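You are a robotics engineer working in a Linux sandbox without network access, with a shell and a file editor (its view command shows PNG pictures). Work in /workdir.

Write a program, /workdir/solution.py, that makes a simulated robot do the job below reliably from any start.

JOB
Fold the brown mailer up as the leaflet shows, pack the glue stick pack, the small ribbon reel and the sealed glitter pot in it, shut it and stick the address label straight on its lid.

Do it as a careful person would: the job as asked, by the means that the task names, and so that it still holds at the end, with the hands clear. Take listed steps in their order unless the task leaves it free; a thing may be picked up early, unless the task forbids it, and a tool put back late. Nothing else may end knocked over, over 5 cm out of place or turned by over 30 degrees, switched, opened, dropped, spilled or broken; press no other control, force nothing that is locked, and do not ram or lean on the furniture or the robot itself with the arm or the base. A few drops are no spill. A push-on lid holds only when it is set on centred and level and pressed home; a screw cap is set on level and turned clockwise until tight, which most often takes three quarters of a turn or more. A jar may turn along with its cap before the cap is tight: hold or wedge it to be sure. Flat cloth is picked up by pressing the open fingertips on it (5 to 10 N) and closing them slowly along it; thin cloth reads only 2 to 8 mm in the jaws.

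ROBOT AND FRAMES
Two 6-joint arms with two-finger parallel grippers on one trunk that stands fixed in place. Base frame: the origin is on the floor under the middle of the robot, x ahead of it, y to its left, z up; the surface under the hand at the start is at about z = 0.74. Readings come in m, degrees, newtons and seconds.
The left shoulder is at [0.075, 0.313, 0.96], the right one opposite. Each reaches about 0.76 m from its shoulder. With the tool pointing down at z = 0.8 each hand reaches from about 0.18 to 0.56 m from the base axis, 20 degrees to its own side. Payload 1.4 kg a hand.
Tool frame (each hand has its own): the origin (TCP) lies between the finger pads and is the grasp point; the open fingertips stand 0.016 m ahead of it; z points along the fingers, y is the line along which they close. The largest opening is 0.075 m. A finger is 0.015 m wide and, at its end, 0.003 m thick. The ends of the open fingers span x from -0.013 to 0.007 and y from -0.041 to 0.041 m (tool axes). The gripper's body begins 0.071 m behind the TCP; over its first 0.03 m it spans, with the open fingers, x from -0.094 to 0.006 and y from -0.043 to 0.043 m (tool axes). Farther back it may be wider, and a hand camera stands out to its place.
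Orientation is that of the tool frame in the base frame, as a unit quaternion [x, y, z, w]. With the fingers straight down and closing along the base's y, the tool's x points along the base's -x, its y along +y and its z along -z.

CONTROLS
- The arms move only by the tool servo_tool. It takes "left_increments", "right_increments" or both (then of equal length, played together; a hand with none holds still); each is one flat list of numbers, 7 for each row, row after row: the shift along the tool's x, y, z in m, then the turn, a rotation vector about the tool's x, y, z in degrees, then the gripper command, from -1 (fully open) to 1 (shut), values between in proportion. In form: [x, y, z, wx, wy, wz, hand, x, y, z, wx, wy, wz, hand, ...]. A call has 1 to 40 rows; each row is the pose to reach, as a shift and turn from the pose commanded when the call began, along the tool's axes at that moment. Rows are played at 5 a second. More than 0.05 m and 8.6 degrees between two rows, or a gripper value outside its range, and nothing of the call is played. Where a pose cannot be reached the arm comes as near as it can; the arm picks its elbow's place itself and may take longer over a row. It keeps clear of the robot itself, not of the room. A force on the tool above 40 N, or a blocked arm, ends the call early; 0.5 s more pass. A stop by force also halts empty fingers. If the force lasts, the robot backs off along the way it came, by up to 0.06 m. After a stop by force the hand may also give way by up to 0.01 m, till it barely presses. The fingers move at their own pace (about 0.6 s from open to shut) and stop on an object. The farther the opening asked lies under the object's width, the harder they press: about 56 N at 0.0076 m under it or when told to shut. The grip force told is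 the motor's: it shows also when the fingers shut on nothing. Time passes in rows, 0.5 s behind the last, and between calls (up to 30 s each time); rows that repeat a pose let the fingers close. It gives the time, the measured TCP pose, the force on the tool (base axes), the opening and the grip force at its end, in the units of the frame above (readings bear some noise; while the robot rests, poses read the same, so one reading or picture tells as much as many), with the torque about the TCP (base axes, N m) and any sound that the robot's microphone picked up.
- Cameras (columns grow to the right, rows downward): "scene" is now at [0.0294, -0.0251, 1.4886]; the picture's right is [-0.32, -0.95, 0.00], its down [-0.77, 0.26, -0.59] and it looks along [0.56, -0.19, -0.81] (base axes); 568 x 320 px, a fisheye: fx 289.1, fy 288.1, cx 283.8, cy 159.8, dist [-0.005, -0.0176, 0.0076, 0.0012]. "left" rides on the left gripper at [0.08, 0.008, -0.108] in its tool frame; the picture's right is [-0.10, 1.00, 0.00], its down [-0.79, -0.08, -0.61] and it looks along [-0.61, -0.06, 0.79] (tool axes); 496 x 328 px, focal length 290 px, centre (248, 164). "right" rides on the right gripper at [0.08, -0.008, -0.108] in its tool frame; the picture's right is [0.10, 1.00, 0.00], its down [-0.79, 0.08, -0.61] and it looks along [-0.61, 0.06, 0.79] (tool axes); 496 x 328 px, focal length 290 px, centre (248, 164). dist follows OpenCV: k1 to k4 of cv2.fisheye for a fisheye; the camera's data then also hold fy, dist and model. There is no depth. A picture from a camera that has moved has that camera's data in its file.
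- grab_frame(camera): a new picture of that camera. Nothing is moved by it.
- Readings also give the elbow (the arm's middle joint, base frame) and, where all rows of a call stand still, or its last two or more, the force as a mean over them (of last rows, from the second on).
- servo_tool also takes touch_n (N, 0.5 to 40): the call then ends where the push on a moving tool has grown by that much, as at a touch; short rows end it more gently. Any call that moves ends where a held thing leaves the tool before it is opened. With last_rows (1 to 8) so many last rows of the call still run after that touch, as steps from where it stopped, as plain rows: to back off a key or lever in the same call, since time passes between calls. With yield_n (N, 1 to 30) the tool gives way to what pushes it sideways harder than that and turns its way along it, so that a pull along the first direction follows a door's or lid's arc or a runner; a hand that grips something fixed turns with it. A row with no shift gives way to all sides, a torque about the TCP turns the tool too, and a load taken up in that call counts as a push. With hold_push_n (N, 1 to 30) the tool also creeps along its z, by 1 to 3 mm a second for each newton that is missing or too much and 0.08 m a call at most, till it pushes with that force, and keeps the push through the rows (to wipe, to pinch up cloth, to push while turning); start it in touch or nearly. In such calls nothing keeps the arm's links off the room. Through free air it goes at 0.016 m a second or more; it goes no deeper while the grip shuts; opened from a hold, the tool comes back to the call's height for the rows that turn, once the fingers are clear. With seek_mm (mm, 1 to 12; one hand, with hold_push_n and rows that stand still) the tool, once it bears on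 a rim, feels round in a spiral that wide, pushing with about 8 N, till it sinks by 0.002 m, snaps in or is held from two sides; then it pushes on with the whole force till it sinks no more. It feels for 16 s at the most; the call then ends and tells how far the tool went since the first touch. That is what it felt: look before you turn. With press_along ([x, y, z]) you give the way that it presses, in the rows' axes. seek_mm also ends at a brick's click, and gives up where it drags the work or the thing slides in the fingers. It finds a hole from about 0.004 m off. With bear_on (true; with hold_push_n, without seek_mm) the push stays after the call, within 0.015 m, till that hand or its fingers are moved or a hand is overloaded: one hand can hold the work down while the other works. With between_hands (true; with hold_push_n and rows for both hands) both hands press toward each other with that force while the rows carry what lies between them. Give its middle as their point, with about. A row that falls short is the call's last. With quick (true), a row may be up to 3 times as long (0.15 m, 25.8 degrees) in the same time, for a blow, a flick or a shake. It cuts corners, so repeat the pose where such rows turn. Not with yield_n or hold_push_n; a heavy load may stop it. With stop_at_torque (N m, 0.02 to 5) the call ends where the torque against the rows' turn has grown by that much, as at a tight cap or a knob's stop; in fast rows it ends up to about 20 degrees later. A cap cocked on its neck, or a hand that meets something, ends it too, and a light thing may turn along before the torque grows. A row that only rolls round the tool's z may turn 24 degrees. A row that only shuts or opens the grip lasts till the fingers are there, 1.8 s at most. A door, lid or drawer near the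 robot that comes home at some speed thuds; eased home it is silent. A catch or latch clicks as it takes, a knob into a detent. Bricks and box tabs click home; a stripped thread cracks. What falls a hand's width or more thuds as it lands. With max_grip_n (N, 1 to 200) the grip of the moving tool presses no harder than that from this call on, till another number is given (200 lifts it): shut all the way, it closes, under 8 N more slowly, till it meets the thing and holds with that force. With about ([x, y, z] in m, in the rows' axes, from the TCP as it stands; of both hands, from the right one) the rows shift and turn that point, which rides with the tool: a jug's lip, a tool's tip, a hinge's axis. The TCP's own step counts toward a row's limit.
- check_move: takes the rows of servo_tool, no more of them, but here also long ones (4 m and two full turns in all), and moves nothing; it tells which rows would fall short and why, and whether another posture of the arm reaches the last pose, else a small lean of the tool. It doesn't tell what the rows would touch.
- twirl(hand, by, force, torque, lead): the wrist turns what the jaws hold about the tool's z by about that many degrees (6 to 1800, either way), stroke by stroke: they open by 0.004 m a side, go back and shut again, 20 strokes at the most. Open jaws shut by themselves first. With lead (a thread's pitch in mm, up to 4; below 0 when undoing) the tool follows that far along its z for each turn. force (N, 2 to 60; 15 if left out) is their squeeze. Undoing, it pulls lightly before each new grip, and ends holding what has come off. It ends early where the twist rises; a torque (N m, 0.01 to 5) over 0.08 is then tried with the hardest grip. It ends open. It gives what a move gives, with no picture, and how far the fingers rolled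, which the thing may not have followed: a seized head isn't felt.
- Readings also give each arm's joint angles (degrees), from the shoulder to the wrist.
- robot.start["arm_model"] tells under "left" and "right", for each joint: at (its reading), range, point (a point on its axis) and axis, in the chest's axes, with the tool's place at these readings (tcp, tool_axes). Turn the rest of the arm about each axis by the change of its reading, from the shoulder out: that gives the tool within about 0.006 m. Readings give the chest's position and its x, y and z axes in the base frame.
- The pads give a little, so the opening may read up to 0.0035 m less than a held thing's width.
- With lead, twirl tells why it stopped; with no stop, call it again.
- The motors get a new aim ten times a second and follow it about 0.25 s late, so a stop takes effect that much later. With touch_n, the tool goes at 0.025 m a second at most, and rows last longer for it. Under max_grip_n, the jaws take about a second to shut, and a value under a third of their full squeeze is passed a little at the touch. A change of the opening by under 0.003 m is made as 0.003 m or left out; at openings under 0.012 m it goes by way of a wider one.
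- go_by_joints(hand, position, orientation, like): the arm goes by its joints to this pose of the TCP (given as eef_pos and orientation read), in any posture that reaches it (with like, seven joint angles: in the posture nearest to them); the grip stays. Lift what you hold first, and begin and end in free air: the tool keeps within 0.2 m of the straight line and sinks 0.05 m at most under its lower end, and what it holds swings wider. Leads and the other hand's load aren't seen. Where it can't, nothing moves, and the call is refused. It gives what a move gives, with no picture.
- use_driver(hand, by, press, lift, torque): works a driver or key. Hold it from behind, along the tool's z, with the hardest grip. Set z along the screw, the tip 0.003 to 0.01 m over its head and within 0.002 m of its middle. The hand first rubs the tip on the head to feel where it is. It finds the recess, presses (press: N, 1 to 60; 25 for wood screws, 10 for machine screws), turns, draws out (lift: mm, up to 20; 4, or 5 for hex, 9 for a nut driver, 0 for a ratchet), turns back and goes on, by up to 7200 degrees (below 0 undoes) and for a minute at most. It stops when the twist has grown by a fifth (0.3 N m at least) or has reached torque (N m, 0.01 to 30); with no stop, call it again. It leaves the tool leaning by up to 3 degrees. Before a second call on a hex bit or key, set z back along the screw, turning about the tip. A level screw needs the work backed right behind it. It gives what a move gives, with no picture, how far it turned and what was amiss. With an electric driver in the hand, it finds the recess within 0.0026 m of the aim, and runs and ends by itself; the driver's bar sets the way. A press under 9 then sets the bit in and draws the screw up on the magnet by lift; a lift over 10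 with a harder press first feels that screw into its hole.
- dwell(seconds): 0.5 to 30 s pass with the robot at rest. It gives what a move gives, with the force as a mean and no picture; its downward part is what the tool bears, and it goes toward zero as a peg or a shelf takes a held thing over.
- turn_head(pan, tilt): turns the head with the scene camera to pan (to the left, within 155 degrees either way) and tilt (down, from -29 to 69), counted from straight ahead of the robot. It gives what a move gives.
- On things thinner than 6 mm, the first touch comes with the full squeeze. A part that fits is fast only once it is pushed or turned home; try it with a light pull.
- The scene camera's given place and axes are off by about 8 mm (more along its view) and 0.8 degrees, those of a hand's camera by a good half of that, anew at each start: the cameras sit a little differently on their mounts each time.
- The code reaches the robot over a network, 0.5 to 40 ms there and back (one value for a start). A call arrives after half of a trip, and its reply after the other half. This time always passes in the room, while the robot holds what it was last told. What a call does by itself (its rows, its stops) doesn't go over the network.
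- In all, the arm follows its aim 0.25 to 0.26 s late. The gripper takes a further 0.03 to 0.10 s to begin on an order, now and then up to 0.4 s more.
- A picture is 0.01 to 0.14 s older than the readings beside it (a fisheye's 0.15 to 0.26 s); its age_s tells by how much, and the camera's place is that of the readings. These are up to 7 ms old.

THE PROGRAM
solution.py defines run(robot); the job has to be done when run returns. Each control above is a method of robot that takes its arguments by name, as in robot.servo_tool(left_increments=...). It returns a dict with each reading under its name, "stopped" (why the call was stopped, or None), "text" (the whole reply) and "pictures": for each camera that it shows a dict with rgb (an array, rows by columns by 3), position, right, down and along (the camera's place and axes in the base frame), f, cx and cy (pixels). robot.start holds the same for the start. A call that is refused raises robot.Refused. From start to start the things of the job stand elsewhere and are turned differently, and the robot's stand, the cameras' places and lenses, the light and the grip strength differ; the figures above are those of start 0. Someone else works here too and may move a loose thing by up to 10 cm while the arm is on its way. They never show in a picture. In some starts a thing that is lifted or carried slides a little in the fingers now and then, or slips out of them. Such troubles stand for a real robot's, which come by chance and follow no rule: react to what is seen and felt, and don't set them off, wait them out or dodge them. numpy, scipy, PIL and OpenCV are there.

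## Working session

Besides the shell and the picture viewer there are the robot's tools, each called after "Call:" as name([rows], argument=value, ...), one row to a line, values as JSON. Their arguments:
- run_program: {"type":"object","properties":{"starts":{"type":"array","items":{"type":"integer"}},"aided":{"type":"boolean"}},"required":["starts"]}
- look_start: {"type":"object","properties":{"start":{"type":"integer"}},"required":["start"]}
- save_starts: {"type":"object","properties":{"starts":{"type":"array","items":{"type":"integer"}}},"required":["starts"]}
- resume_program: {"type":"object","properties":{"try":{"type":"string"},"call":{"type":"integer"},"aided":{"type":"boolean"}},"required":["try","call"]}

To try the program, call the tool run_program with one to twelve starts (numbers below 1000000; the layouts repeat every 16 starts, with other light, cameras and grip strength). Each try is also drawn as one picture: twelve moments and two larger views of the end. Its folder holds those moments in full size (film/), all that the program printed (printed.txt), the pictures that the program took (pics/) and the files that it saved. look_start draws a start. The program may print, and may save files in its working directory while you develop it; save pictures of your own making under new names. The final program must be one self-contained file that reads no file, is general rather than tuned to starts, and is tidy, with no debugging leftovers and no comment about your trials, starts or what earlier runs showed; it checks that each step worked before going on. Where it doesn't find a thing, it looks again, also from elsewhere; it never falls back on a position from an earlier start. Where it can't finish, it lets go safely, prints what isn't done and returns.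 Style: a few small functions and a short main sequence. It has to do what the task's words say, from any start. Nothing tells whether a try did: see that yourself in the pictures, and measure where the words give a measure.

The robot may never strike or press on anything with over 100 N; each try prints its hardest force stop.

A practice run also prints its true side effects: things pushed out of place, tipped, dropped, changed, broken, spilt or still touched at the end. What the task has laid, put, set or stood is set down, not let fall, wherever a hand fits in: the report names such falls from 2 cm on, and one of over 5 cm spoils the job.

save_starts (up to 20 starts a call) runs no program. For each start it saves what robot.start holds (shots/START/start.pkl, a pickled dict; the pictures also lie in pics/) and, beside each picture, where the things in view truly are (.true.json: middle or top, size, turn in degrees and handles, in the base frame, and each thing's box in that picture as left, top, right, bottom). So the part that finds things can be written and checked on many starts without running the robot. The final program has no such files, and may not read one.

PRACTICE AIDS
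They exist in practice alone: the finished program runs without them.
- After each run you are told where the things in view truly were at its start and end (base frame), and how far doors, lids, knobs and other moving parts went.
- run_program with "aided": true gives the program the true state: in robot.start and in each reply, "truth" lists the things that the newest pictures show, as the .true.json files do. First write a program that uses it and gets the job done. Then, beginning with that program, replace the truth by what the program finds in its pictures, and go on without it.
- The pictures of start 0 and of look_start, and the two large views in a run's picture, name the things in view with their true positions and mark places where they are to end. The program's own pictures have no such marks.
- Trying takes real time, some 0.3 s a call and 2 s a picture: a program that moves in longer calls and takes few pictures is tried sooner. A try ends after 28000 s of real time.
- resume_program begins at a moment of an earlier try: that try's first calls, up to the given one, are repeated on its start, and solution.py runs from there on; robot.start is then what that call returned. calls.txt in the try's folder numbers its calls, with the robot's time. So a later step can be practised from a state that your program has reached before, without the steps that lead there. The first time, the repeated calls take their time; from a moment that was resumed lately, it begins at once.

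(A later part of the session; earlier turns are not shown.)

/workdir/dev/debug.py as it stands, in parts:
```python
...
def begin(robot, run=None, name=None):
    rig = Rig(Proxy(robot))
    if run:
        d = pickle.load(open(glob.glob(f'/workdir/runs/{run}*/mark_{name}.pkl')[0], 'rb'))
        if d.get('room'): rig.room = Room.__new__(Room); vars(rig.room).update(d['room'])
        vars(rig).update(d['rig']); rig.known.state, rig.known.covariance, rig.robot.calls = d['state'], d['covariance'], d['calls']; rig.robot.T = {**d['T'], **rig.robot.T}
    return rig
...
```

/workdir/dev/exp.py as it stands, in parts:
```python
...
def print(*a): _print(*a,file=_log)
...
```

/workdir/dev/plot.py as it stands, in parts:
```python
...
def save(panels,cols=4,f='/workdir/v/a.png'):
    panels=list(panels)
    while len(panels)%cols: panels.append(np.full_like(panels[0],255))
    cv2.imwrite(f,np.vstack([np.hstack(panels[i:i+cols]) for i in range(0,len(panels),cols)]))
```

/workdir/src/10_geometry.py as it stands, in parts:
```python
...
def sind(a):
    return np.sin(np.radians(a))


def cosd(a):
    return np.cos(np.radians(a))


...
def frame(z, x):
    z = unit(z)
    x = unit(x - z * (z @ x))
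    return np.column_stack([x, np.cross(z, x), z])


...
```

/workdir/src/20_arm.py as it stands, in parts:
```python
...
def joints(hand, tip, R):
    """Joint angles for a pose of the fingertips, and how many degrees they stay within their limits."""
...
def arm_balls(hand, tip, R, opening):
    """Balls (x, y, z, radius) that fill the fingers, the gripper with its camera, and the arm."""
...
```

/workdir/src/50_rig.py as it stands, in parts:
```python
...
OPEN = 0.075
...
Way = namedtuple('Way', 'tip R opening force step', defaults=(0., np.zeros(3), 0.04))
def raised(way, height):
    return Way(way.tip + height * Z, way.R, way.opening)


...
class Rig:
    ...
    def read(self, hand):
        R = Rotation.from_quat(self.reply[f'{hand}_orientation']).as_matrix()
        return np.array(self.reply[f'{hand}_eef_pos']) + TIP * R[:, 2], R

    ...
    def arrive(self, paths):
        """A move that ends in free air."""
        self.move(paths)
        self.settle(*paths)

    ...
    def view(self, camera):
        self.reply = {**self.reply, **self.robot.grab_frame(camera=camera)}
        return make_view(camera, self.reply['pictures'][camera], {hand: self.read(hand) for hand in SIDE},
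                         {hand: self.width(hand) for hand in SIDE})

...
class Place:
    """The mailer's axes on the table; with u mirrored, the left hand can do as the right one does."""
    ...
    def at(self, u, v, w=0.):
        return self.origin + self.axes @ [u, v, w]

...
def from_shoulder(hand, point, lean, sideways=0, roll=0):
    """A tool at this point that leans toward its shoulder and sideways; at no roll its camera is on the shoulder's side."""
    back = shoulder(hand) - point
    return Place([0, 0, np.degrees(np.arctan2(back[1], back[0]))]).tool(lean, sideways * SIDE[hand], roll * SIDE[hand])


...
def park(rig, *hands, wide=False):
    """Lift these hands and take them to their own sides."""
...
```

```bash
cd /workdir && cat src/75_sides.py src/80_lid.py dev/debug.py mk.sh lg.sh dev/r23.py
```

```text
# ---------------------------------------------------------------- rolling the side walls

def jaws(mailer, inner, outer, push=(0, 0), v=-11, forward=29):
    """The way that puts the two fingertips at these places (u, w, in mm) and pushes with this force (u, w)."""
    (u, w), (du, dw) = np.add(inner, outer) / 2000, np.subtract(outer, inner)
    return Way(mailer.at(u, v / 1000, w), mailer.tool(np.degrees(np.arctan2(-dw, du)), -forward, 270), np.hypot(du, dw) / 1000,
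               push[0] * mailer.u + push[1] * Z, 0.01)


def start_side(rig, hand):
    """Hold a side wall down and tip the mailer toward it by the front wall, which leaves the side standing off the table."""
    mailer, lifter, hinge = rig.mailer(hand), OTHER[hand], Hinge(rig, f'{hand} outer')
    hold = touching(mailer.at(0.13, -0.025, 0.003), mailer.tool(25, -32, 270))
    turns = [spin(angle * np.cross(Z, mailer.u)) for angle in np.linspace(0, 40, 6)]
    for lean in 40, 47, 54:
        tip, R = mailer.at(-0.045, -0.0515, 0.033), mailer.tool(-lean, 0, 180)
        ways = [Way(hinge.point + turn @ (tip - hinge.point), turn @ R, step=0.015) for turn in turns]
        if rig.reaches(lifter, ways):
            break
    beside = ways[0]._replace(opening=0.035)
    rig.arrive({hand: [raised(hold, 0.09), raised(hold, 0.012)], lifter: [raised(beside, 0.07), beside]})
    press(rig, hand, hold, 15)
    if rig.grip(lifter, 0) < 0.001:
        raise Trouble('the front wall was missed')
    rig.move({lifter: [way._replace(force=Z) for way in ways]})
    rig.wait(10)
    rig.move({lifter: ways[:2:-1]})
    let_go(rig, {hand: hold})
    rig.move({lifter: ways[2::-1]})
    rig.grip(lifter, beside.opening)
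    let_go(rig, {lifter: beside}, 0.07)
    rig.known.expect(hinge.crease, 23, 5)


def raise_side(rig, hand):
    """Put a pad under the edge of the side wall and lift it nearly upright."""
    mailer, hinge = rig.mailer(hand), Hinge(rig, f'{hand} outer', -0.02)

    def way(angle, lean, opening, newtons=1.5):
        R, normal = mailer.tool(lean, -20, 270), hinge.along(angle + 90)
        pad = hinge.point + 0.092 * hinge.along(angle) - (HALF_CARD + 0.0165 * np.tan(np.radians(max(0, 90 - lean - angle)))) * normal
        return Way(pad - opening / 2 * hinge.outer(R), R, opening, newtons * normal, 0.012)

    come_down(rig, {hand: Way(mailer.at(0.176, -0.02, 0.012), mailer.tool(8, -20, 270), 0.06)})
    rig.move({hand: [way(22, 22, 0.06, 0), way(30, 32, 0.055), way(45, 35, 0.045), way(60, 25, 0.035), way(78, 5, 0.03), way(60, 25, 0.03, 0.5)]})


def crease_top(rig, hand):
    """Take the inner wall up to the outer one between the jaws, and bend the stiff crease there alone."""
    mailer, hinge = rig.mailer(hand), Hinge(rig, f'{hand} outer', -0.024)

    def way(outer, top, depth, opening=0., newtons=0.):
        tip = hinge.point + 0.053 * hinge.along(outer) + depth * hinge.along(outer + top)
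        return Way(tip, mailer.tool(90 - outer - top, -20, 270), opening, newtons * hinge.along(outer + 90), 0.01)

    rig.move({hand: [way(42, 4, 0.03, 0.03), way(42, 2, 0.0025, 0.03)]})
    if rig.grip(hand, 0) < 0.001:
        raise Trouble('the side wall was missed')
    for outer, top, n in (34, 20, -1.5), (24, 45, -2.5), (14, 78, -2.5):
        rig.move({hand: [way(outer, top, 0.003, 0, n)]})
    rig.move({hand: [way(40, 42, 0.003)]})
    rig.grip(hand, 0.025)
    rig.arrive({hand: [way(40, 42, 0.07, 0.025)]})


def roll_side(rig, hand, hold):
    """Lead the inner wall over the ears and down, till its foot is between the jaws."""
    way = lambda *args: jaws(rig.mailer(hand), *args)
    first = way((165, 72), (174, 68))
    rig.arrive({hand: [raised(first, 0.045), first]})
    rig.move({hand: [way((135, 74), (153, 66)), way((108, 80), (135, 66), (-1, -0.5)), way((84, 68), (132, 32), (-1, -2))]})
    insist(rig, hand, [way((68, 70), (107, 36), (-2, -2)), way((54, 68), (91, 38), (-3, -2)), way((49, 52), (91, 30), (-1, -4)),
                       way((49, 30), (91, 22), (0, -3.5)), way((49, 14), (91, 14), (0, -2))], hold)


def seat_tab(rig, hand, hold):
    """Pinch the inner wall's foot to the outer wall, then draw it down so that its tab enters the slot. Tells where the wall stands."""
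    mailer, clicks = rig.mailer(hand), rig.clicks
    way = lambda *args: jaws(mailer, *args)
    for push in (6, -7), (7, -9), (5, -11):
        shut, drawn = way((81, 15), (91, 15))._replace(opening=0.), way((81, 13), (97, 13), push)
        insist(rig, hand, [way((60, 14), (91, 14)), shut], hold)
        wall = (rig.pose(hand)[0] - mailer.origin) @ mailer.u - 0.001
        insist(rig, hand, [drawn._replace(opening=0.), drawn, way((77, 11), (93, 11))], hold)
        if rig.clicks > clicks:
            break
    last = way((72, 11), (98, 11))
    rig.grip(hand, last.opening)
    rig.arrive({hand: [backed(last, 0.075)]})
    return wall


def click_tab(rig, hand, wall):
    mailer = rig.mailer(hand)
    top = touching(mailer.at(wall - 0.001, -0.005, 0.058), mailer.tool(0, -29, 270))
    rig.arrive({hand: [raised(top, 0.025), raised(top, 0.012)]})
    press(rig, hand, top, 9)
    let_go(rig, {hand: top}, 0.04)


# ---------------------------------------------------------------- the lid

def hold_middle(rig, hand):
    """Press the base down between the folded wings."""
    mailer = rig.mailer(hand)
    hold = touching(mailer.at(0.003, 0.012, 0.003), mailer.tool(25, -25, 0))
    rig.arrive({hand: [backed(hold, 0.16), backed(hold, 0.07), raised(hold, 0.012)]})
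    return press(rig, hand, hold, 18)


def bend_wing(rig, hand, hold):
    """Push a wing round with one finger and pinch it flat against the lid."""
    mailer, hinge = rig.mailer(hand), Hinge(rig, f'{hand} wing', 0.15)

    def way(angle, opening, effort=0., gap=0., radius=0.035):
        push = hinge.push(angle, radius, R, effort, gap)
        return push._replace(tip=push.tip + opening / 2 * R[:, 1] * np.sign(R[:, 1] @ mailer.v), opening=opening, step=0.015)

    for turn in 0, 5, 10:
        R = mailer.tool(45, -0.7 * turn, 180 + 1.4 * turn)
        if rig.reaches(hand, [way(0, 0.05), way(170, 0.)], 6):
            break
    first = way(0, 0.045, gap=0.016)
    rig.arrive({hand: [backed(first, 0.09), first]})
    rig.move({hand: [way(0, 0.045), way(20, 0.045, 2), way(40, 0.045, 1.5, 0, 0.042)]})
    bear(rig, hand, way(40, 0.045, 1.5, 0, 0.042), -mailer.v)
    rig.move({hand: [way(70, 0.05, 0.9), way(95, 0.05, 0.8)]})
    insist(rig, hand, [way(120, 0.04, 0.4), way(145, 0.028), way(165, 0.014), way(168, 0.)], hold)
    last = way(85, 0.05, gap=0.012)
    insist(rig, hand, [way(145, 0.03), way(115, 0.045), last], hold)
    rig.arrive({hand: [backed(last, 0.08)]})
    rig.known.expect(hinge.crease, 89, 5)


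def hold_wall(rig, hand, newtons):
    """Press on the top of a side wall, clear of the lid."""
    mailer = rig.mailer(hand)
    hold = touching(mailer.at(0.087, -0.02, 0.057), mailer.tool(32, -10, 270))
    rig.arrive({hand: [backed(hold, 0.08), raised(hold, 0.012)]})
    return press(rig, hand, hold, newtons)


def tilted(mailer, forward):
    """A tool that closes along v and leans to its own side, turned forward about the lid's crease."""
    return spin(forward * np.cross(mailer.v, Z)) @ mailer.tool(34, 0, 0)


def bend_flap(rig, hand):
    """Take the tuck flap between the jaws and turn it forward, while the lid leans back to make room for the arm."""
    def way(lid, flap, effort=0., opening=0.):
        hinge = Hinge(rig, 'flap', 0, {'lid': lid})
        return Way(hinge.point + 0.012 * hinge.along(flap), tilted(rig.mailer(hand), lid + flap), opening, -4 * effort * hinge.square, 0.015)

    first, last = way(0, 0, opening=0.04), way(-10, 57, opening=0.03)
    rig.arrive({hand: [backed(first, 0.06), first]})
    if rig.grip(hand, 0) < 0.001:
        raise Trouble('the flap was missed')
    rig.move({hand: [way(0, 20, 0.7), way(-12, 60, 1), way(-28, 100, 1)]})
    rig.wait(10)
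    rig.move({hand: [way(-18, 80, 0.5), last._replace(opening=0.)]})
    rig.grip(hand, last.opening)
    rig.arrive({hand: [backed(last, 0.06)]})
    rig.known.expect('lid', -10, 5)
    rig.known.expect('flap', 57, 6)


def astride(rig, lid, flap, closing=0., inward=0., gap=0.):
    """The way that puts one fingertip on the flap and the other on the lid, or level behind it, and turns the lid with a force."""
    hinge = Hinge(rig, 'flap', -0.04, {'lid': lid})
    front = hinge.point + 0.034 * hinge.along(flap) - (HALF_CARD + gap) * hinge.along(flap + 90)
    across = hinge.point - 0.025 * hinge.flat - HALF_CARD * hinge.square - front
    across[2] = max(0, across[2])
    R = tilted(rig.mailer(), np.degrees(np.arcsin(unit(across)[2])))
    return Way(front + across / 2 - 0.004 * R[:, 2], R, np.linalg.norm(across), closing * hinge.square - inward * hinge.flat, 0.015)


def trace(rig, hand, ways, hold):
    """Go through these ways, each time making up for what the soft arm fell short of the one before."""
    extra = 0 * Z
    for way in ways:
        insist(rig, hand, [way._replace(tip=way.tip + extra)], hold)
        extra = np.clip(extra + 0.7 * (way.tip + FLEX * way.force - rig.pose(hand)[0]), -0.02, 0.02)


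def tuck_flap(rig, hold):
    """Lower the lid by its flap, pinch the corner between them, and carry it down till the flap is inside the front wall."""
    way = lambda *args: astride(rig, *args)
    first = way(rig.known.angle('lid'), rig.known.angle('flap'), 0, 0, 0.012)
    first = first._replace(tip=first.tip + 0.015 * rig.mailer().v, opening=0.03)
    rig.arrive({'right': [raised(first, 0.015), first]})
    trace(rig, 'right', [way(8, 72, 0.5, 1), way(22, 85, 0.5, 1.7), way(24, 105, 0, 2.5), way(27, 122, 0.5, 2.5), *(way(lid, 123, 1.5, 2.5) for lid in (40, 52, 62))], hold)
    insist(rig, 'right', [way(67, 123, 2.5, 2.5), on_lid(rig, 68, 40, 0.033, 4), on_lid(rig, 69, 20, 0.035, 5), on_lid(rig, 72, 8, 0.05, 6)], hold)


def on_lid(rig, lid, forward, opening, newtons):
    """The way in which the rear fingertip presses the lid down at this angle."""
    hinge, R = Hinge(rig, 'flap', -0.04, {'lid': lid}), tilted(rig.mailer(), forward)
    across = R[:, 1] * np.sign(R[:, 1] @ rig.mailer().v)
    return Way(hinge.point - 0.023 * hinge.flat - HALF_CARD * hinge.square - opening / 2 * across - 0.004 * R[:, 2], R, opening, -newtons * Z, 0.012)


def press_lid(rig):
    insist(rig, 'right', [on_lid(rig, 82, 8, 0.05, 8)])
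    last = on_lid(rig, 90, 8, 0.05, 13)
    insist(rig, 'right', [last])
    rig.wait(10)
    let_go(rig, {'right': last}, 0.06)


# ================================================================ DEBUG (not part of the final program)
import pickle, time, traceback, os, glob, builtins
np.set_printoptions(precision=1, suppress=True, linewidth=200)
_log = open('log.txt', 'w', buffering=1)
def log(*a, **k): builtins.print(*a, file=_log, **k)
def fmt(v): return '(' + ' '.join(f'{x:.0f}' for x in v) + ')'
def short(n): return n.replace('brown mailer ', '').replace(' wall', '').replace('lid wing', 'wing').replace('tuck ', '')
def tiny(n): return n.replace('right ', 'R').replace('left ', 'L').replace(' ear', 'E')
class Proxy:
    def __init__(s, robot): s.r = robot; s.start = robot.start; s.Refused = robot.Refused; s.calls = 0; s.T = {}; s.seen = []; s.note(robot.start); s.t0 = time.time(); s.time = 0
    def note(s, r):
        if r.get('truth'): s.seen = [short(t['name']) for t in r['truth']]
        for t in r.get('truth') or []: s.T[short(t['name'])] = t
        s.time = r.get('time_s', 0)
    def __getattr__(s, name):
        def call(**kw):
            s.calls += 1; r = getattr(s.r, name)(**kw); s.note(r)
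            extra = [l for l in r.get('text', '').split('\n') if l and not l.startswith(('left_', 'right_', 'time_s', 'chest', 'head', 'left joints', 'right joints', 'stops so far'))]
            if extra and name != 'grab_frame': log('   >>', ' | '.join(extra)[:300])
            return r
        return call
    shown = {}
    def changed(s):
        o = [n for n in sorted(s.T) if 'now' in s.T[n] and abs(s.T[n]['now'] - s.shown.get(n, 0)) > 0.9]
        s.shown.update({n: s.T[n]['now'] for n in o})
        return ' '.join(f"{tiny(n)}={s.T[n]['now']:.0f}" for n in o)
    def angles(s):
        m = s.T.get('brown mailer')
        if not m: return ''
        return f"{fmt(1000 * np.array(m['centre']))} {m['yaw']:.0f} t{m['tilt']} " + s.changed()
_move, _view, _take, _wait = Rig.move, Rig.view, Estimate.take_in, Rig.wait
_shots = []
def _dbg_move(rig, paths, *a, **k):
    who = [f.name for f in traceback.extract_stack()[:-1] if not f.name.startswith(('_', '<'))][-1]
    try: _move(rig, paths, *a, **k)
    except Trouble as t:
        log('   !!', t, {h: [round(rig.command(h, w)[1]) for w in ws] for h, ws in paths.items()}); raise
    finally:
        m = rig.mailer(); o = f'{rig.robot.calls} {who}:'
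        for h, ws in paths.items():
            tip = rig.pose(h)[0]
            o += f" {h[0]}{fmt(m.axes.T @ (tip - m.origin) * 1000)} e{fmt(m.axes.T @ (tip - ws[-1].tip) * 1000)} F{fmt(m.axes.T @ rig.reply[h + '_contact_force'])} w{rig.width(h) * 1000:.0f}" + (f"/{rig.reply[h + '_finger_force']:.0f}N" if rig.reply[h + '_finger_force'] > 1 and rig.width(h) > 0.0008 else '')
        if who != 'park': log(o, '|', rig.robot.angles())
_grip = Rig.grip
def _dbg_grip(rig, hand, opening, **k):
    w = _grip(rig, hand, opening, **k); m = rig.mailer()
    log(f"{rig.robot.calls} grip {hand[0]}{fmt(m.axes.T @ (rig.pose(hand)[0] - m.origin) * 1000)} F{fmt(m.axes.T @ rig.reply[hand + '_contact_force'])} w{w * 1000:.1f}/{rig.reply[hand + '_finger_force']:.0f}N |", rig.robot.angles()); return w
Rig.grip = _dbg_grip
def _dbg_wait(rig, s):
    _wait(rig, s)
    if s > 0.6: log(rig.robot.calls, 'wait', s, '|', rig.robot.angles())
def _dbg_view(rig, camera):
    v = _view(rig, camera); global _rig; _rig = rig
    pickle.dump(dict(name=camera, picture=v.picture, poses=v.poses, openings=v.openings, state=rig.known.state.copy(), covariance=rig.known.covariance.copy(), truth=dict(rig.robot.T), seen=rig.robot.seen), open(f'view{rig.robot.calls:04d}.pkl', 'wb'))
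    return v
def _dbg_take(known, view):
    before = known.state.copy(); ok = _take(known, view); f = support(known.state, view); o = ''
    if view.name in SIDE:
        rel = lambda st: Place(st[POSE]).axes.T @ (as_it_is(view.name, st[ARM[view.name]], *view.poses[view.name])[0] - Place(st[POSE]).origin) * 1000
        o = f'dtip{fmt(rel(known.state) - rel(before))}'
    log(f'{_rig.robot.calls}   look {view.name} {"ok" if ok else "FAIL"} n{len(f)} {f.mean() if len(f) else 0:.2f} {o} {fmt(known.pose * [1000, 1000, 1])}', ' '.join(f'{tiny(c)}={known.angle(c):.0f}~{known.spread(c):.0f}' for c in CREASES if abs(known.angle(c)) > 2.5), '|', _rig.robot.angles())
    return ok
Rig.move, Rig.view, Estimate.take_in, Rig.wait = _dbg_move, _dbg_view, _dbg_take, _dbg_wait
def mark(rig, name):
    pickle.dump(dict(calls=rig.robot.calls, T=rig.robot.T, state=rig.known.state, covariance=rig.known.covariance, rig={k: v for k, v in vars(rig).items() if k not in ('robot', 'reply', 'known', 'room')}, room=vars(rig.room) if getattr(rig, 'room', None) else None), open(f'mark_{name}.pkl', 'wb'))
    log(f'== {name}: call {rig.robot.calls}, t={rig.robot.time:.0f} s, real {time.time() - rig.robot.t0:.0f} s')
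def begin(robot, run=None, name=None):
    rig = Rig(Proxy(robot))
    if run:
        d = pickle.load(open(glob.glob(f'/workdir/runs/{run}*/mark_{name}.pkl')[0], 'rb'))
        if d.get('room'): rig.room = Room.__new__(Room); vars(rig.room).update(d['room'])
        vars(rig).update(d['rig']); rig.known.state, rig.known.covariance, rig.robot.calls = d['state'], d['covariance'], d['calls']; rig.robot.T = {**d['T'], **rig.robot.T}
    return rig
def run(robot):
    try: test(robot)
    except Exception: log(traceback.format_exc()[-900:])
def cheat(rig):
    for c in CREASES:
        t = rig.robot.T.get(c) or rig.robot.T.get(c.replace(' top', ' top'))
        if t and 'now' in t: rig.known.expect(c, t['now'], 1.5)
#!/bin/bash
cd /workdir; cat src/[1-8]*.py dev/debug.py "$@" > solution.py; python3 -c "import ast;ast.parse(open('solution.py').read())"
#!/bin/bash
d=$(ls -d /workdir/runs/${1}* | tail -1); echo $d; cat $d/log.txt | sed -E "s/ 74[01]\) / /; s/ t0 / /" | cut -c1-${2:-150}
def test(robot):
    rig = begin(robot, '077', 'flap')
    hold = hold_wall(rig, 'left', 20)
    tuck_flap(rig, hold)
    let_go(rig, {'left': hold}, 0.03); park(rig, 'left')
    press_lid(rig)
    park(rig, *SIDE); rig.wait(5)
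    rig.known.expect('lid', 88, 3); rig.known.expect('flap', 90, 3); rig.look('scene')
    mark(rig, 'shut')
```

```bash
cd /workdir; ls start0/pics shots/9 shots/9/pics 2>/dev/null; python3 - <<'E'
import json
d=json.load(open('/workdir/shots/9/pics/000_scene.true.json')) if __import__('os').path.exists('/workdir/shots/9/pics/000_scene.true.json') else None
print(json.dumps(d)[:3000])
E
```

```text
shots/9:
pics
start.pkl

shots/9/pics:
000_left.json
000_left.png
000_left.true.json
000_right.json
000_right.png
000_right.true.json
000_scene.json
000_scene.png
000_scene.true.json

start0/pics:
000_left.json
000_left.png
000_right.json
000_right.png
000_scene.json
000_scene.png
{"time_s": 0.0, "things": [{"name": "brown mailer", "centre": [0.428, 0.02, 0.741], "size": [0.176, 0.103, 0.003], "yaw": -122.0, "tilt": 0, "foot_top_z": [0.74, 0.743], "box": [329, 152, 390, 216]}, {"name": "glue stick pack", "centre": [0.567, 0.437, 0.757], "size": [0.104, 0.028, 0.018], "yaw": -169.0, "tilt": 21, "foot_top_z": [0.74, 0.774], "box": [254, 81, 275, 104]}, {"name": "brown mailer inside", "top": [0.431, 0.018, 0.743], "size": [0.132, 0.076], "yaw": -122.0}, {"name": "small ribbon reel", "centre": [0.495, 0.286, 0.764], "size": [0.054, 0.054, 0.024], "yaw": 36.0, "tilt": 0, "foot_top_z": [0.752, 0.776], "box": [284, 114, 301, 132]}, {"name": "sealed glitter pot", "centre": [0.448, 0.405, 0.765], "size": [0.04, 0.04, 0.026], "yaw": 146.0, "tilt": 0, "foot_top_z": [0.752, 0.778], "box": [245, 111, 259, 125]}, {"name": "address label", "centre": [0.488, -0.289, 0.815], "size": [0.05, 0.075, 0.0], "yaw": -122.0, "tilt": 0, "foot_top_z": [0.815, 0.816], "box": [452, 188, 478, 216]}, {"name": "label feeder", "centre": [0.527, -0.314, 0.777], "size": [0.12, 0.118, 0.075], "yaw": -122.0, "tilt":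 0, "foot_top_z": [0.74, 0.815], "box": [440, 170, 496, 230]}, {"name": "brown mailer right inner wall", "centre": [0.336, -0.128, 0.741], "handles": [[0.326, -0.143, 0.741]], "moves": "turns", "axis": [-0.85, 0.53, 0.0], "pivot": [0.349, -0.106, 0.741], "now": -0.0, "shut_open": [90.0, 0.0], "box": [373, 215, 411, 248]}, {"name": "brown mailer right wall top", "centre": [0.351, -0.103, 0.741], "moves": "turns", "axis": [-0.85, 0.53, 0.0], "pivot": [0.353, -0.1, 0.741], "now": -0.0, "shut_open": [90.0, 0.0], "box": [373, 215, 401, 233]}, {"name": "order parts board", "centre": [0.49, 0.346, 0.746], "size": [0.159, 0.249, 0.012], "yaw": -90.0, "tilt": 0, "foot_top_z": [0.74, 0.752], "box": [233, 86, 315, 160]}, {"name": "brown mailer right back ear", "centre": [0.436, -0.112, 0.741], "handles": [[0.424, -0.124, 0.741]], "moves": "turns", "axis": [-0.85, 0.53, 0.0], "pivot": [0.45, -0.094, 0.741], "now": 0.0, "shut_open": [90.0, 0.0], "box": [390, 189, 409, 210]}, {"name": "brown mailer right outer wall", "centre": [0.367, -0.078, 0.741], "moves": "turns", "axis": [-0.85, 0.53, 0.0], "pivot": [0.381, -0.055, 0.741], "now": -0.0, "shut_open": [90.0, 0.0], "box": [361, 198, 402, 232]}, {"name": "brown mailer right lid wing", "centre": [0.509, -0.144, 0.741], "handles": [[0.509, -0.164, 0.741]], "moves": "turns", "axis": [-0.85, 0.53, 0.0], "pivot": [0.517, -0.126, 0.741], "now": 0.0, "shut_open": [90.0, 0.0], "box": [402, 174, 428, 193]}, {"name": "brown mailer right front ear", "centre": [0.306, -0.031, 0.741], "handles": [[0.3, -0.047, 0.741]], "moves": "turns", "axis": [-0.85, 0.53, 0.0], "pivot": [0.316, -0.011, 0.741], "now": -0.0, "shut_open": [90.0, 0.0], "box": [347, 215, 369, 235]}]}
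```

View /workdir/start0/pics/000_scene.png

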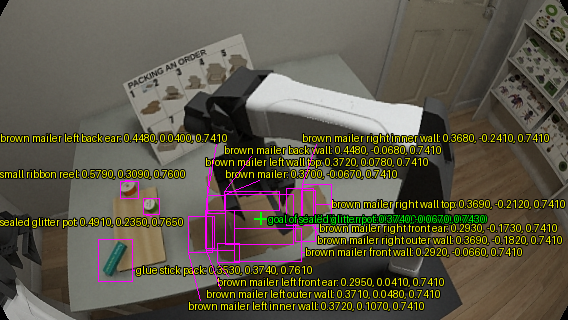

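```bash
cd /workdir && python3 - <<'E'
import json,glob
names=set()
for s in range(16):
    T={}
    for f in glob.glob(f'shots/{s}/pics/*.true.json'):
        for t in json.load(open(f))['things']: T[t['name']]=t
    names|=set(T)
    o=f'{s:2d} '
    for n,k in (('glue stick pack','G'),('small ribbon reel','R'),('sealed glitter pot','P'),('order parts board','B'),('address label','L')):
        t=T.get(n)
        if t: o+=f"{k}({t['centre'][0]*1000:.0f},{t['centre'][1]*1000:.0f},{t['centre'][2]*1000-740:.0f};{t['yaw']:.0f}"+(f" t{t['tilt']}" if t['tilt'] else '')+") "
        else: o+=k+'? '
    print(o, [T[n]['size'] for n in ('glue stick pack','small ribbon reel','sealed glitter pot') if n in T] if s<3 else '')
print([n for n in names if 'brown mailer' not in n])
E
cat dev/lib.py; ls runs/077_start9 runs/084_start9 | head -60
```

```text
 0 G(353,374,21;141) R(579,309,20;126 t18) P(491,235,25;174) B? L?  [[0.104, 0.028, 0.018], [0.054, 0.054, 0.024], [0.04, 0.04, 0.026]]
 1 G(633,179,21;-46) R(413,123,20;-8 t19) P(549,278,25;-108) B(532,213,6;-91) L(565,-491,75;-65)  [[0.104, 0.028, 0.018], [0.054, 0.054, 0.024], [0.04, 0.04, 0.026]]
 2 G(453,117,21;0) R(348,133,24;65) P(504,278,20;90 t26) B(436,193,6;-96) L(395,-485,75;-103)  [[0.104, 0.028, 0.018], [0.054, 0.054, 0.024], [0.04, 0.04, 0.026]]
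 3 G(599,298,21;120) R(427,323,24;-173) P(367,205,25;-139) B(482,251,6;-92) L(436,-366,75;-110)  
 4 G(285,384,21;71) R(352,276,24;-121) P(372,421,25;-106) B(388,352,6;-79) L(322,-377,75;-59)  
 5 G(402,225,21;-56) R(309,156,21;-132 t21) P(333,304,25;-148) B(359,231,6;-113) L(361,-404,75;-75)  
 6 G(328,304,20;-124 t13) R(437,340,24;0) P(318,482,20;-146 t25) B(401,399,6;-83) L(319,-298,75;-94)  
 7 G(464,342,21;144) R(378,214,20;-48 t19) P(355,373,25;120) B? L(410,-413,75;-74)  
 8 G(566,317,21;-85) R(447,254,24;-3) P(425,342,25;-71) B? L(511,-366,75;-82)  
 9 G(567,437,17;-169 t21) R(495,286,24;36) P(448,405,25;146) B(490,346,6;-90) L(488,-289,75;-122)  
10 G(442,246,21;-96) R(218,183,20;42 t20) P(372,235,25;-140) B? L(312,-443,75;-110)  
11 G(493,396,14;174 t90) R(292,367,21;-98 t22) P(489,279,25;4) B(393,284,6;-86) L(387,-323,75;-59)  
12 G(448,138,14;-11 t90) R(347,259,20;-1 t19) P(562,225,25;119) B? L(428,-390,75;-118)  
13 G(516,359,21;117) R(420,268,21;2 t21) P(349,375,25;128) B(389,352,6;-73) L(439,-329,75;-97)  
14 G(333,278,21;171) R(367,350,24;-15) P(476,353,25;-123) B? L(352,-329,75;-85)  
15 G(464,322,21;-142) R(326,173,24;40) P(271,342,19;-40 t21) B(360,247,6;-89) L(339,-434,75;-111)  
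['label feeder', 'order parts board', 'small ribbon reel', 'sealed glitter pot', 'glue stick pack', 'address label']
import glob,pickle,time,sys
for f in sorted(glob.glob('/workdir/src/[1-8]*.py')): exec(open(f).read())
np.set_printoptions(precision=2,suppress=True,linewidth=220)
def read_pose(r,h):
    R=Rotation.from_quat(r[h+'_orientation']).as_matrix(); return np.array(r[h+'_eef_pos'])+TIP*R[:,2],R
def view_of(s):
    r=s['read']; return make_view(s['cam'],s['pic'],{h:read_pose(r,h) for h in SIDE},{h:r[h+'_grip_width'] for h in SIDE})
def overlay(state,view,sc=1,gamma=0.7):
    im=np.clip(255*(view.picture['rgb'][...,::-1]/255.)**gamma,0,255).astype(np.uint8)
    im=cv2.resize(im,None,fx=sc,fy=sc,interpolation=cv2.INTER_CUBIC)
    px=visible_edges(state,view).pixels; f=support(state,view)
    for p,k in zip(px,f): cv2.circle(im,tuple(int(round((v+.5)*sc-.5)) for v in p),1,(0,255,0) if k>0.4 else (0,0,255),-1)
    return im
def sheet(ims,cols,name='a'):
    H=max(i.shape[0] for i in ims); W=max(i.shape[1] for i in ims)
    ims=[np.pad(i,((0,H-i.shape[0]),(0,W-i.shape[1]),(0,0))) for i in ims]
    while len(ims)%cols: ims.append(0*ims[0])
    cv2.imwrite(f'/workdir/v/{name}.png',np.vstack([np.hstack(ims[i:i+cols]) for i in range(0,len(ims),cols)]))
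def load_view(f):
    d=pickle.load(open(f,'rb')); return make_view(d['name'],d['picture'],d['poses'],d['openings']),d
def fake_rig(state=None):
    r=Rig.__new__(Rig); r.known=Estimate()
    if state is not None: r.known.state=state.copy()
    return r
runs/077_start9:
calls.txt
film
film.png
log.txt
mark_flap.pkl
mark_wings.pkl
pics
printed.txt
solution.py
view0270.pkl
view0283.pkl

runs/084_start9:
calls.txt
film
film.png
log.txt
mark_shut.pkl
pics
printed.txt
solution.py
view0306.pkl
```

```bash
cd /workdir && python3 - <<'E'
from PIL import Image
ims=[Image.open(f'shots/{s}/pics/000_scene.png').convert('RGB') for s in range(16)]
W=Image.new('RGB',(568*3,320*6))
for i,im in enumerate(ims): W.paste(im,((i%3)*568,(i//3)*320))
W.save('v/a.png')
E
```

```text
(no output)
```

View /workdir/v/a.png

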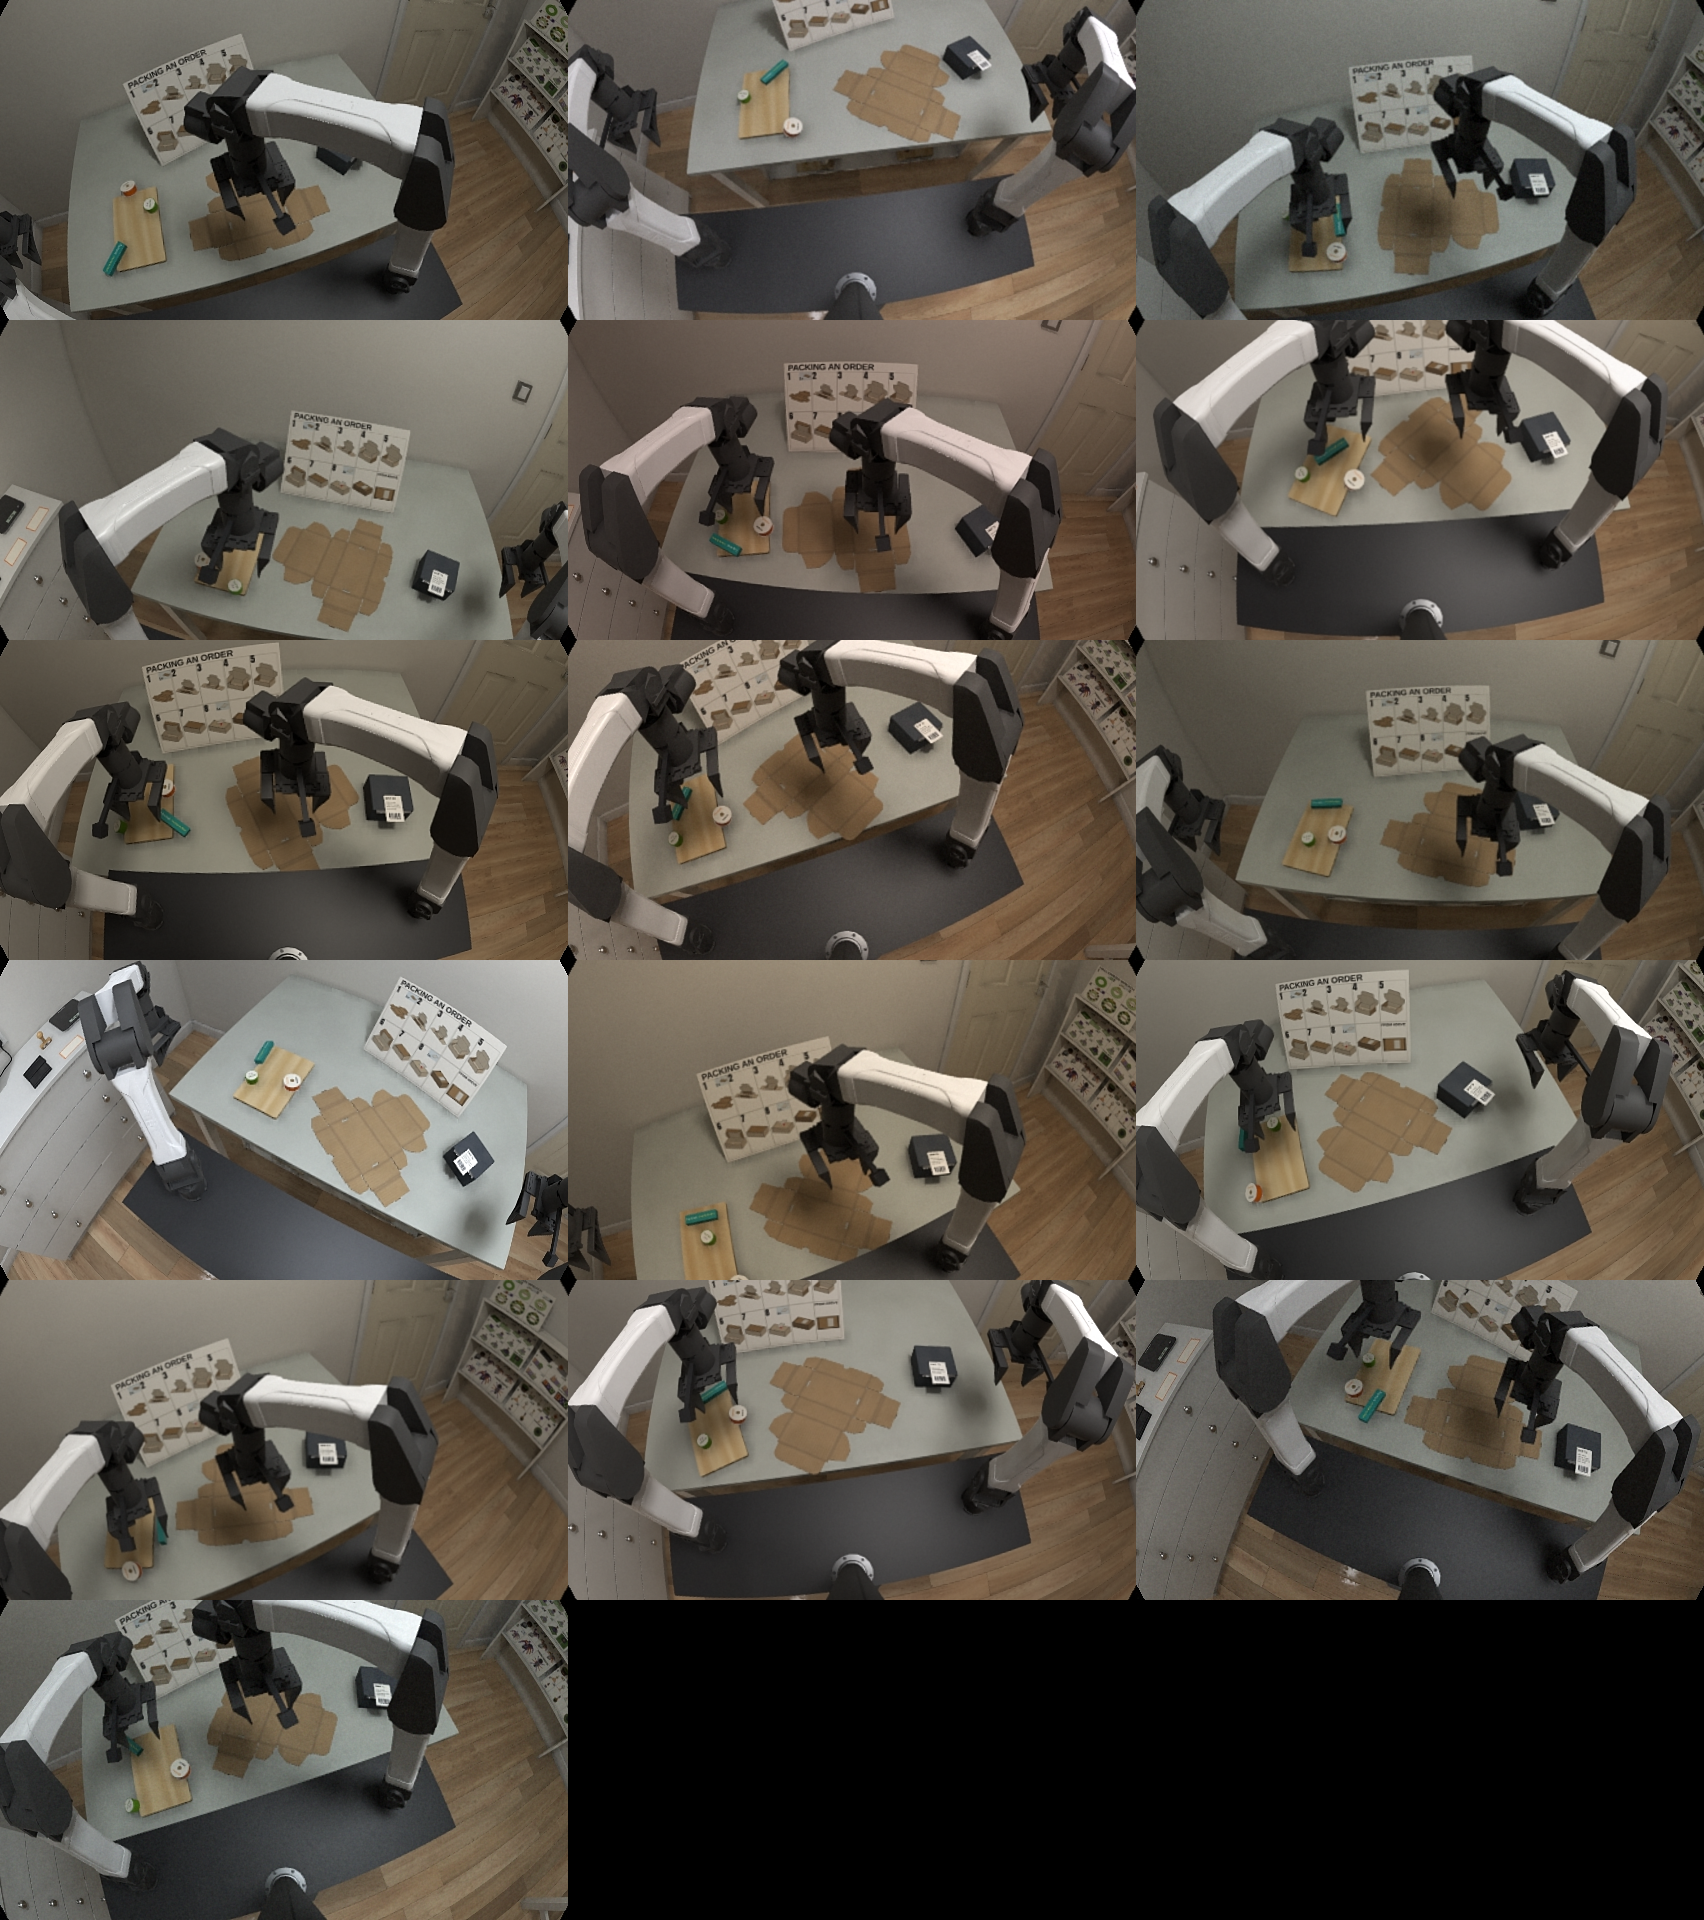

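```bash
cd /workdir && cat > dev/k23.py <<'E'
exec(open('/workdir/dev/lib.py').read())
import json
L={}
for s in range(16):
    for f in glob.glob(f'/workdir/shots/{s}/pics/*.true.json'):
        for t in json.load(open(f))['things']:
            if t['name']=='address label': L[s]=[*t['centre'][:2],t['yaw']]
def tool(p,dip,delta,cam):
    h=cosd(delta)*p.v-sind(delta)*p.u
    z=cosd(dip)*h-sind(dip)*Z
    return frame(z,cam*np.cross(h,Z))
for cam in 1,-1:
  for dip in 15,30,45:
    for delta in 0,20,40:
        o=''
        for s,l in L.items():
            p=Place(l); R=tool(p,dip,delta,cam); tip=p.at(0,-0.025,0.075)
            m=min(joints('right',tip,R)[1],joints('right',tip-0.04*R[:,2],R)[1]); b=arm_balls('right',tip-0.04*R[:,2],R,0.03)[:-18]
            gap=np.hypot(np.maximum(0,b[:,0]-0.15),np.maximum(0,b[:,2]-0.85))-b[:,3]
            o+=f'{m:3.0f}{"*" if gap.min()<0.015 else " "}'
        o+=' |'
        for y in -0.13,0.02:
            p=Place([0.39,y,-90]); R=tool(p,dip,delta,cam); tip=p.at(0.02,-0.025,0.06)
            b=arm_balls('right',tip,R,0.0)[:-18]; gap=np.hypot(np.maximum(0,b[:,0]-0.15),np.maximum(0,b[:,2]-0.85))-b[:,3]
            o+=f" {joints('right',tip,R)[1]:.0f}/{gap.min()*1000:.0f}"
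        print(cam,dip,delta,o)
E
python3 dev/k23.py
cat > dev/r24.py <<'E'
def test(robot):
    rig = begin(robot, '084', 'shut')
    T = rig.robot.T
    l = T['address label']; p = Place([*l['centre'][:2], l['yaw']])
    for R, d in (p.tool(0, -10, 270), 0.06), (p.tool(0, -45, 270), 0.05), (p.tool(0, -55, 0), 0.05):
        w = Way(p.at(0, -0.03, 0.08) - d * R[:, 2], R, OPEN)
        rig.arrive({'right': [raised(w, 0.05), w]}); rig.view('right')
    park(rig, 'right')
    for n in 'glue stick pack', 'small ribbon reel', 'sealed glitter pot':
        c = np.array(T[n]['centre'])
        w = Way(c + 0.09 * Z, from_shoulder('left', c, 15), OPEN)
        rig.arrive({'left': [w]}); rig.view('left')
    park(rig, 'left', wide=True); rig.view('scene')
E
./mk.sh dev/r24.py
```

```text
1 15 0  -5 -50*-28 -40*-27*-162*-13 -17  24 -160*-24*-19 -44 -162*-148* | -4/26 23/23
1 15 20 -54  -8*-55  -1*-49*-138*-47   4  -6 -64*-50 -54 -53 -56*-81* | -35/23 8/21
1 15 40 -44 -46*-25  -1* -3*-29*-11 -49 -27 -52* -3 -39  -8 -50*-43* | -48/39 -10/35
1 30 0 -19  -1   6 -61*-27 -34*-15  16  37 -53*-27   9   1 -45 -53  | 20/60 35/60
1 30 20 -60 -14  -2 -25*-59*-106*-62  -8  20 -23*-59  -2  -2 -25*-13* | 8/52 38/52
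1 30 40 -32 -61  -1  -5 -26 -61*-35 -48  10 -54*-26   1 -15 -56*-56* | 0/60 26/60
1 45 0 -23  13  19 -61 -21  -4 -15  15  49  -3 -22  22  15  -3   0  | 27/90 49/90
1 45 20 -54 -15  12 -43 -60  -9 -50 -11  33 -14 -59  13  12 -16  -0  | 16/82 46/82
1 45 40 -44 -50  -3 -20 -43 -34 -49 -43  24 -56*-43   4 -16 -57 -41  | 11/75 36/75
-1 15 0  21 -14*-55  13* 14*-144* 19   1  -0 -60* 15*-55 -52 -52*-81* | -38/28 1/25
-1 15 20  -2  19*-31   9* 13*-47* 13  25 -27   8* 13*-41 -14  10* -8* | -46/31 -10/31
-1 15 40 -123  13*  8 -11*  1* 12* -2  13 -20  13* -1  -0  19  13* 13* | -25/28 -14/28
-1 30 0  34  11  -2  28  22 -118* 29  27  -7  -9* 24  -2  -1  -8 -11* | 4/60 -13/60
-1 30 20   6  32   5  27  28  -7* 28  37  10  11* 28   2  11  13   8* | 1/47 12/47
-1 30 40 -92  28  23   7  21  13  20  28  14  28* 19  18  31  28  28  | 11/42 22/42
-1 45 0  48  24  12  33  28  -8  37  39 -10   4* 30  12  13   5   4  | 5/90 -18/90
-1 45 20   3  40  19  37  43   2  43  51  17  17  43  16  23  19  17  | 12/78 8/78
-1 45 40 -71  43  33  20  32  16  30  44  27  33  30  28  39  35  32  | 20/70 29/70
```

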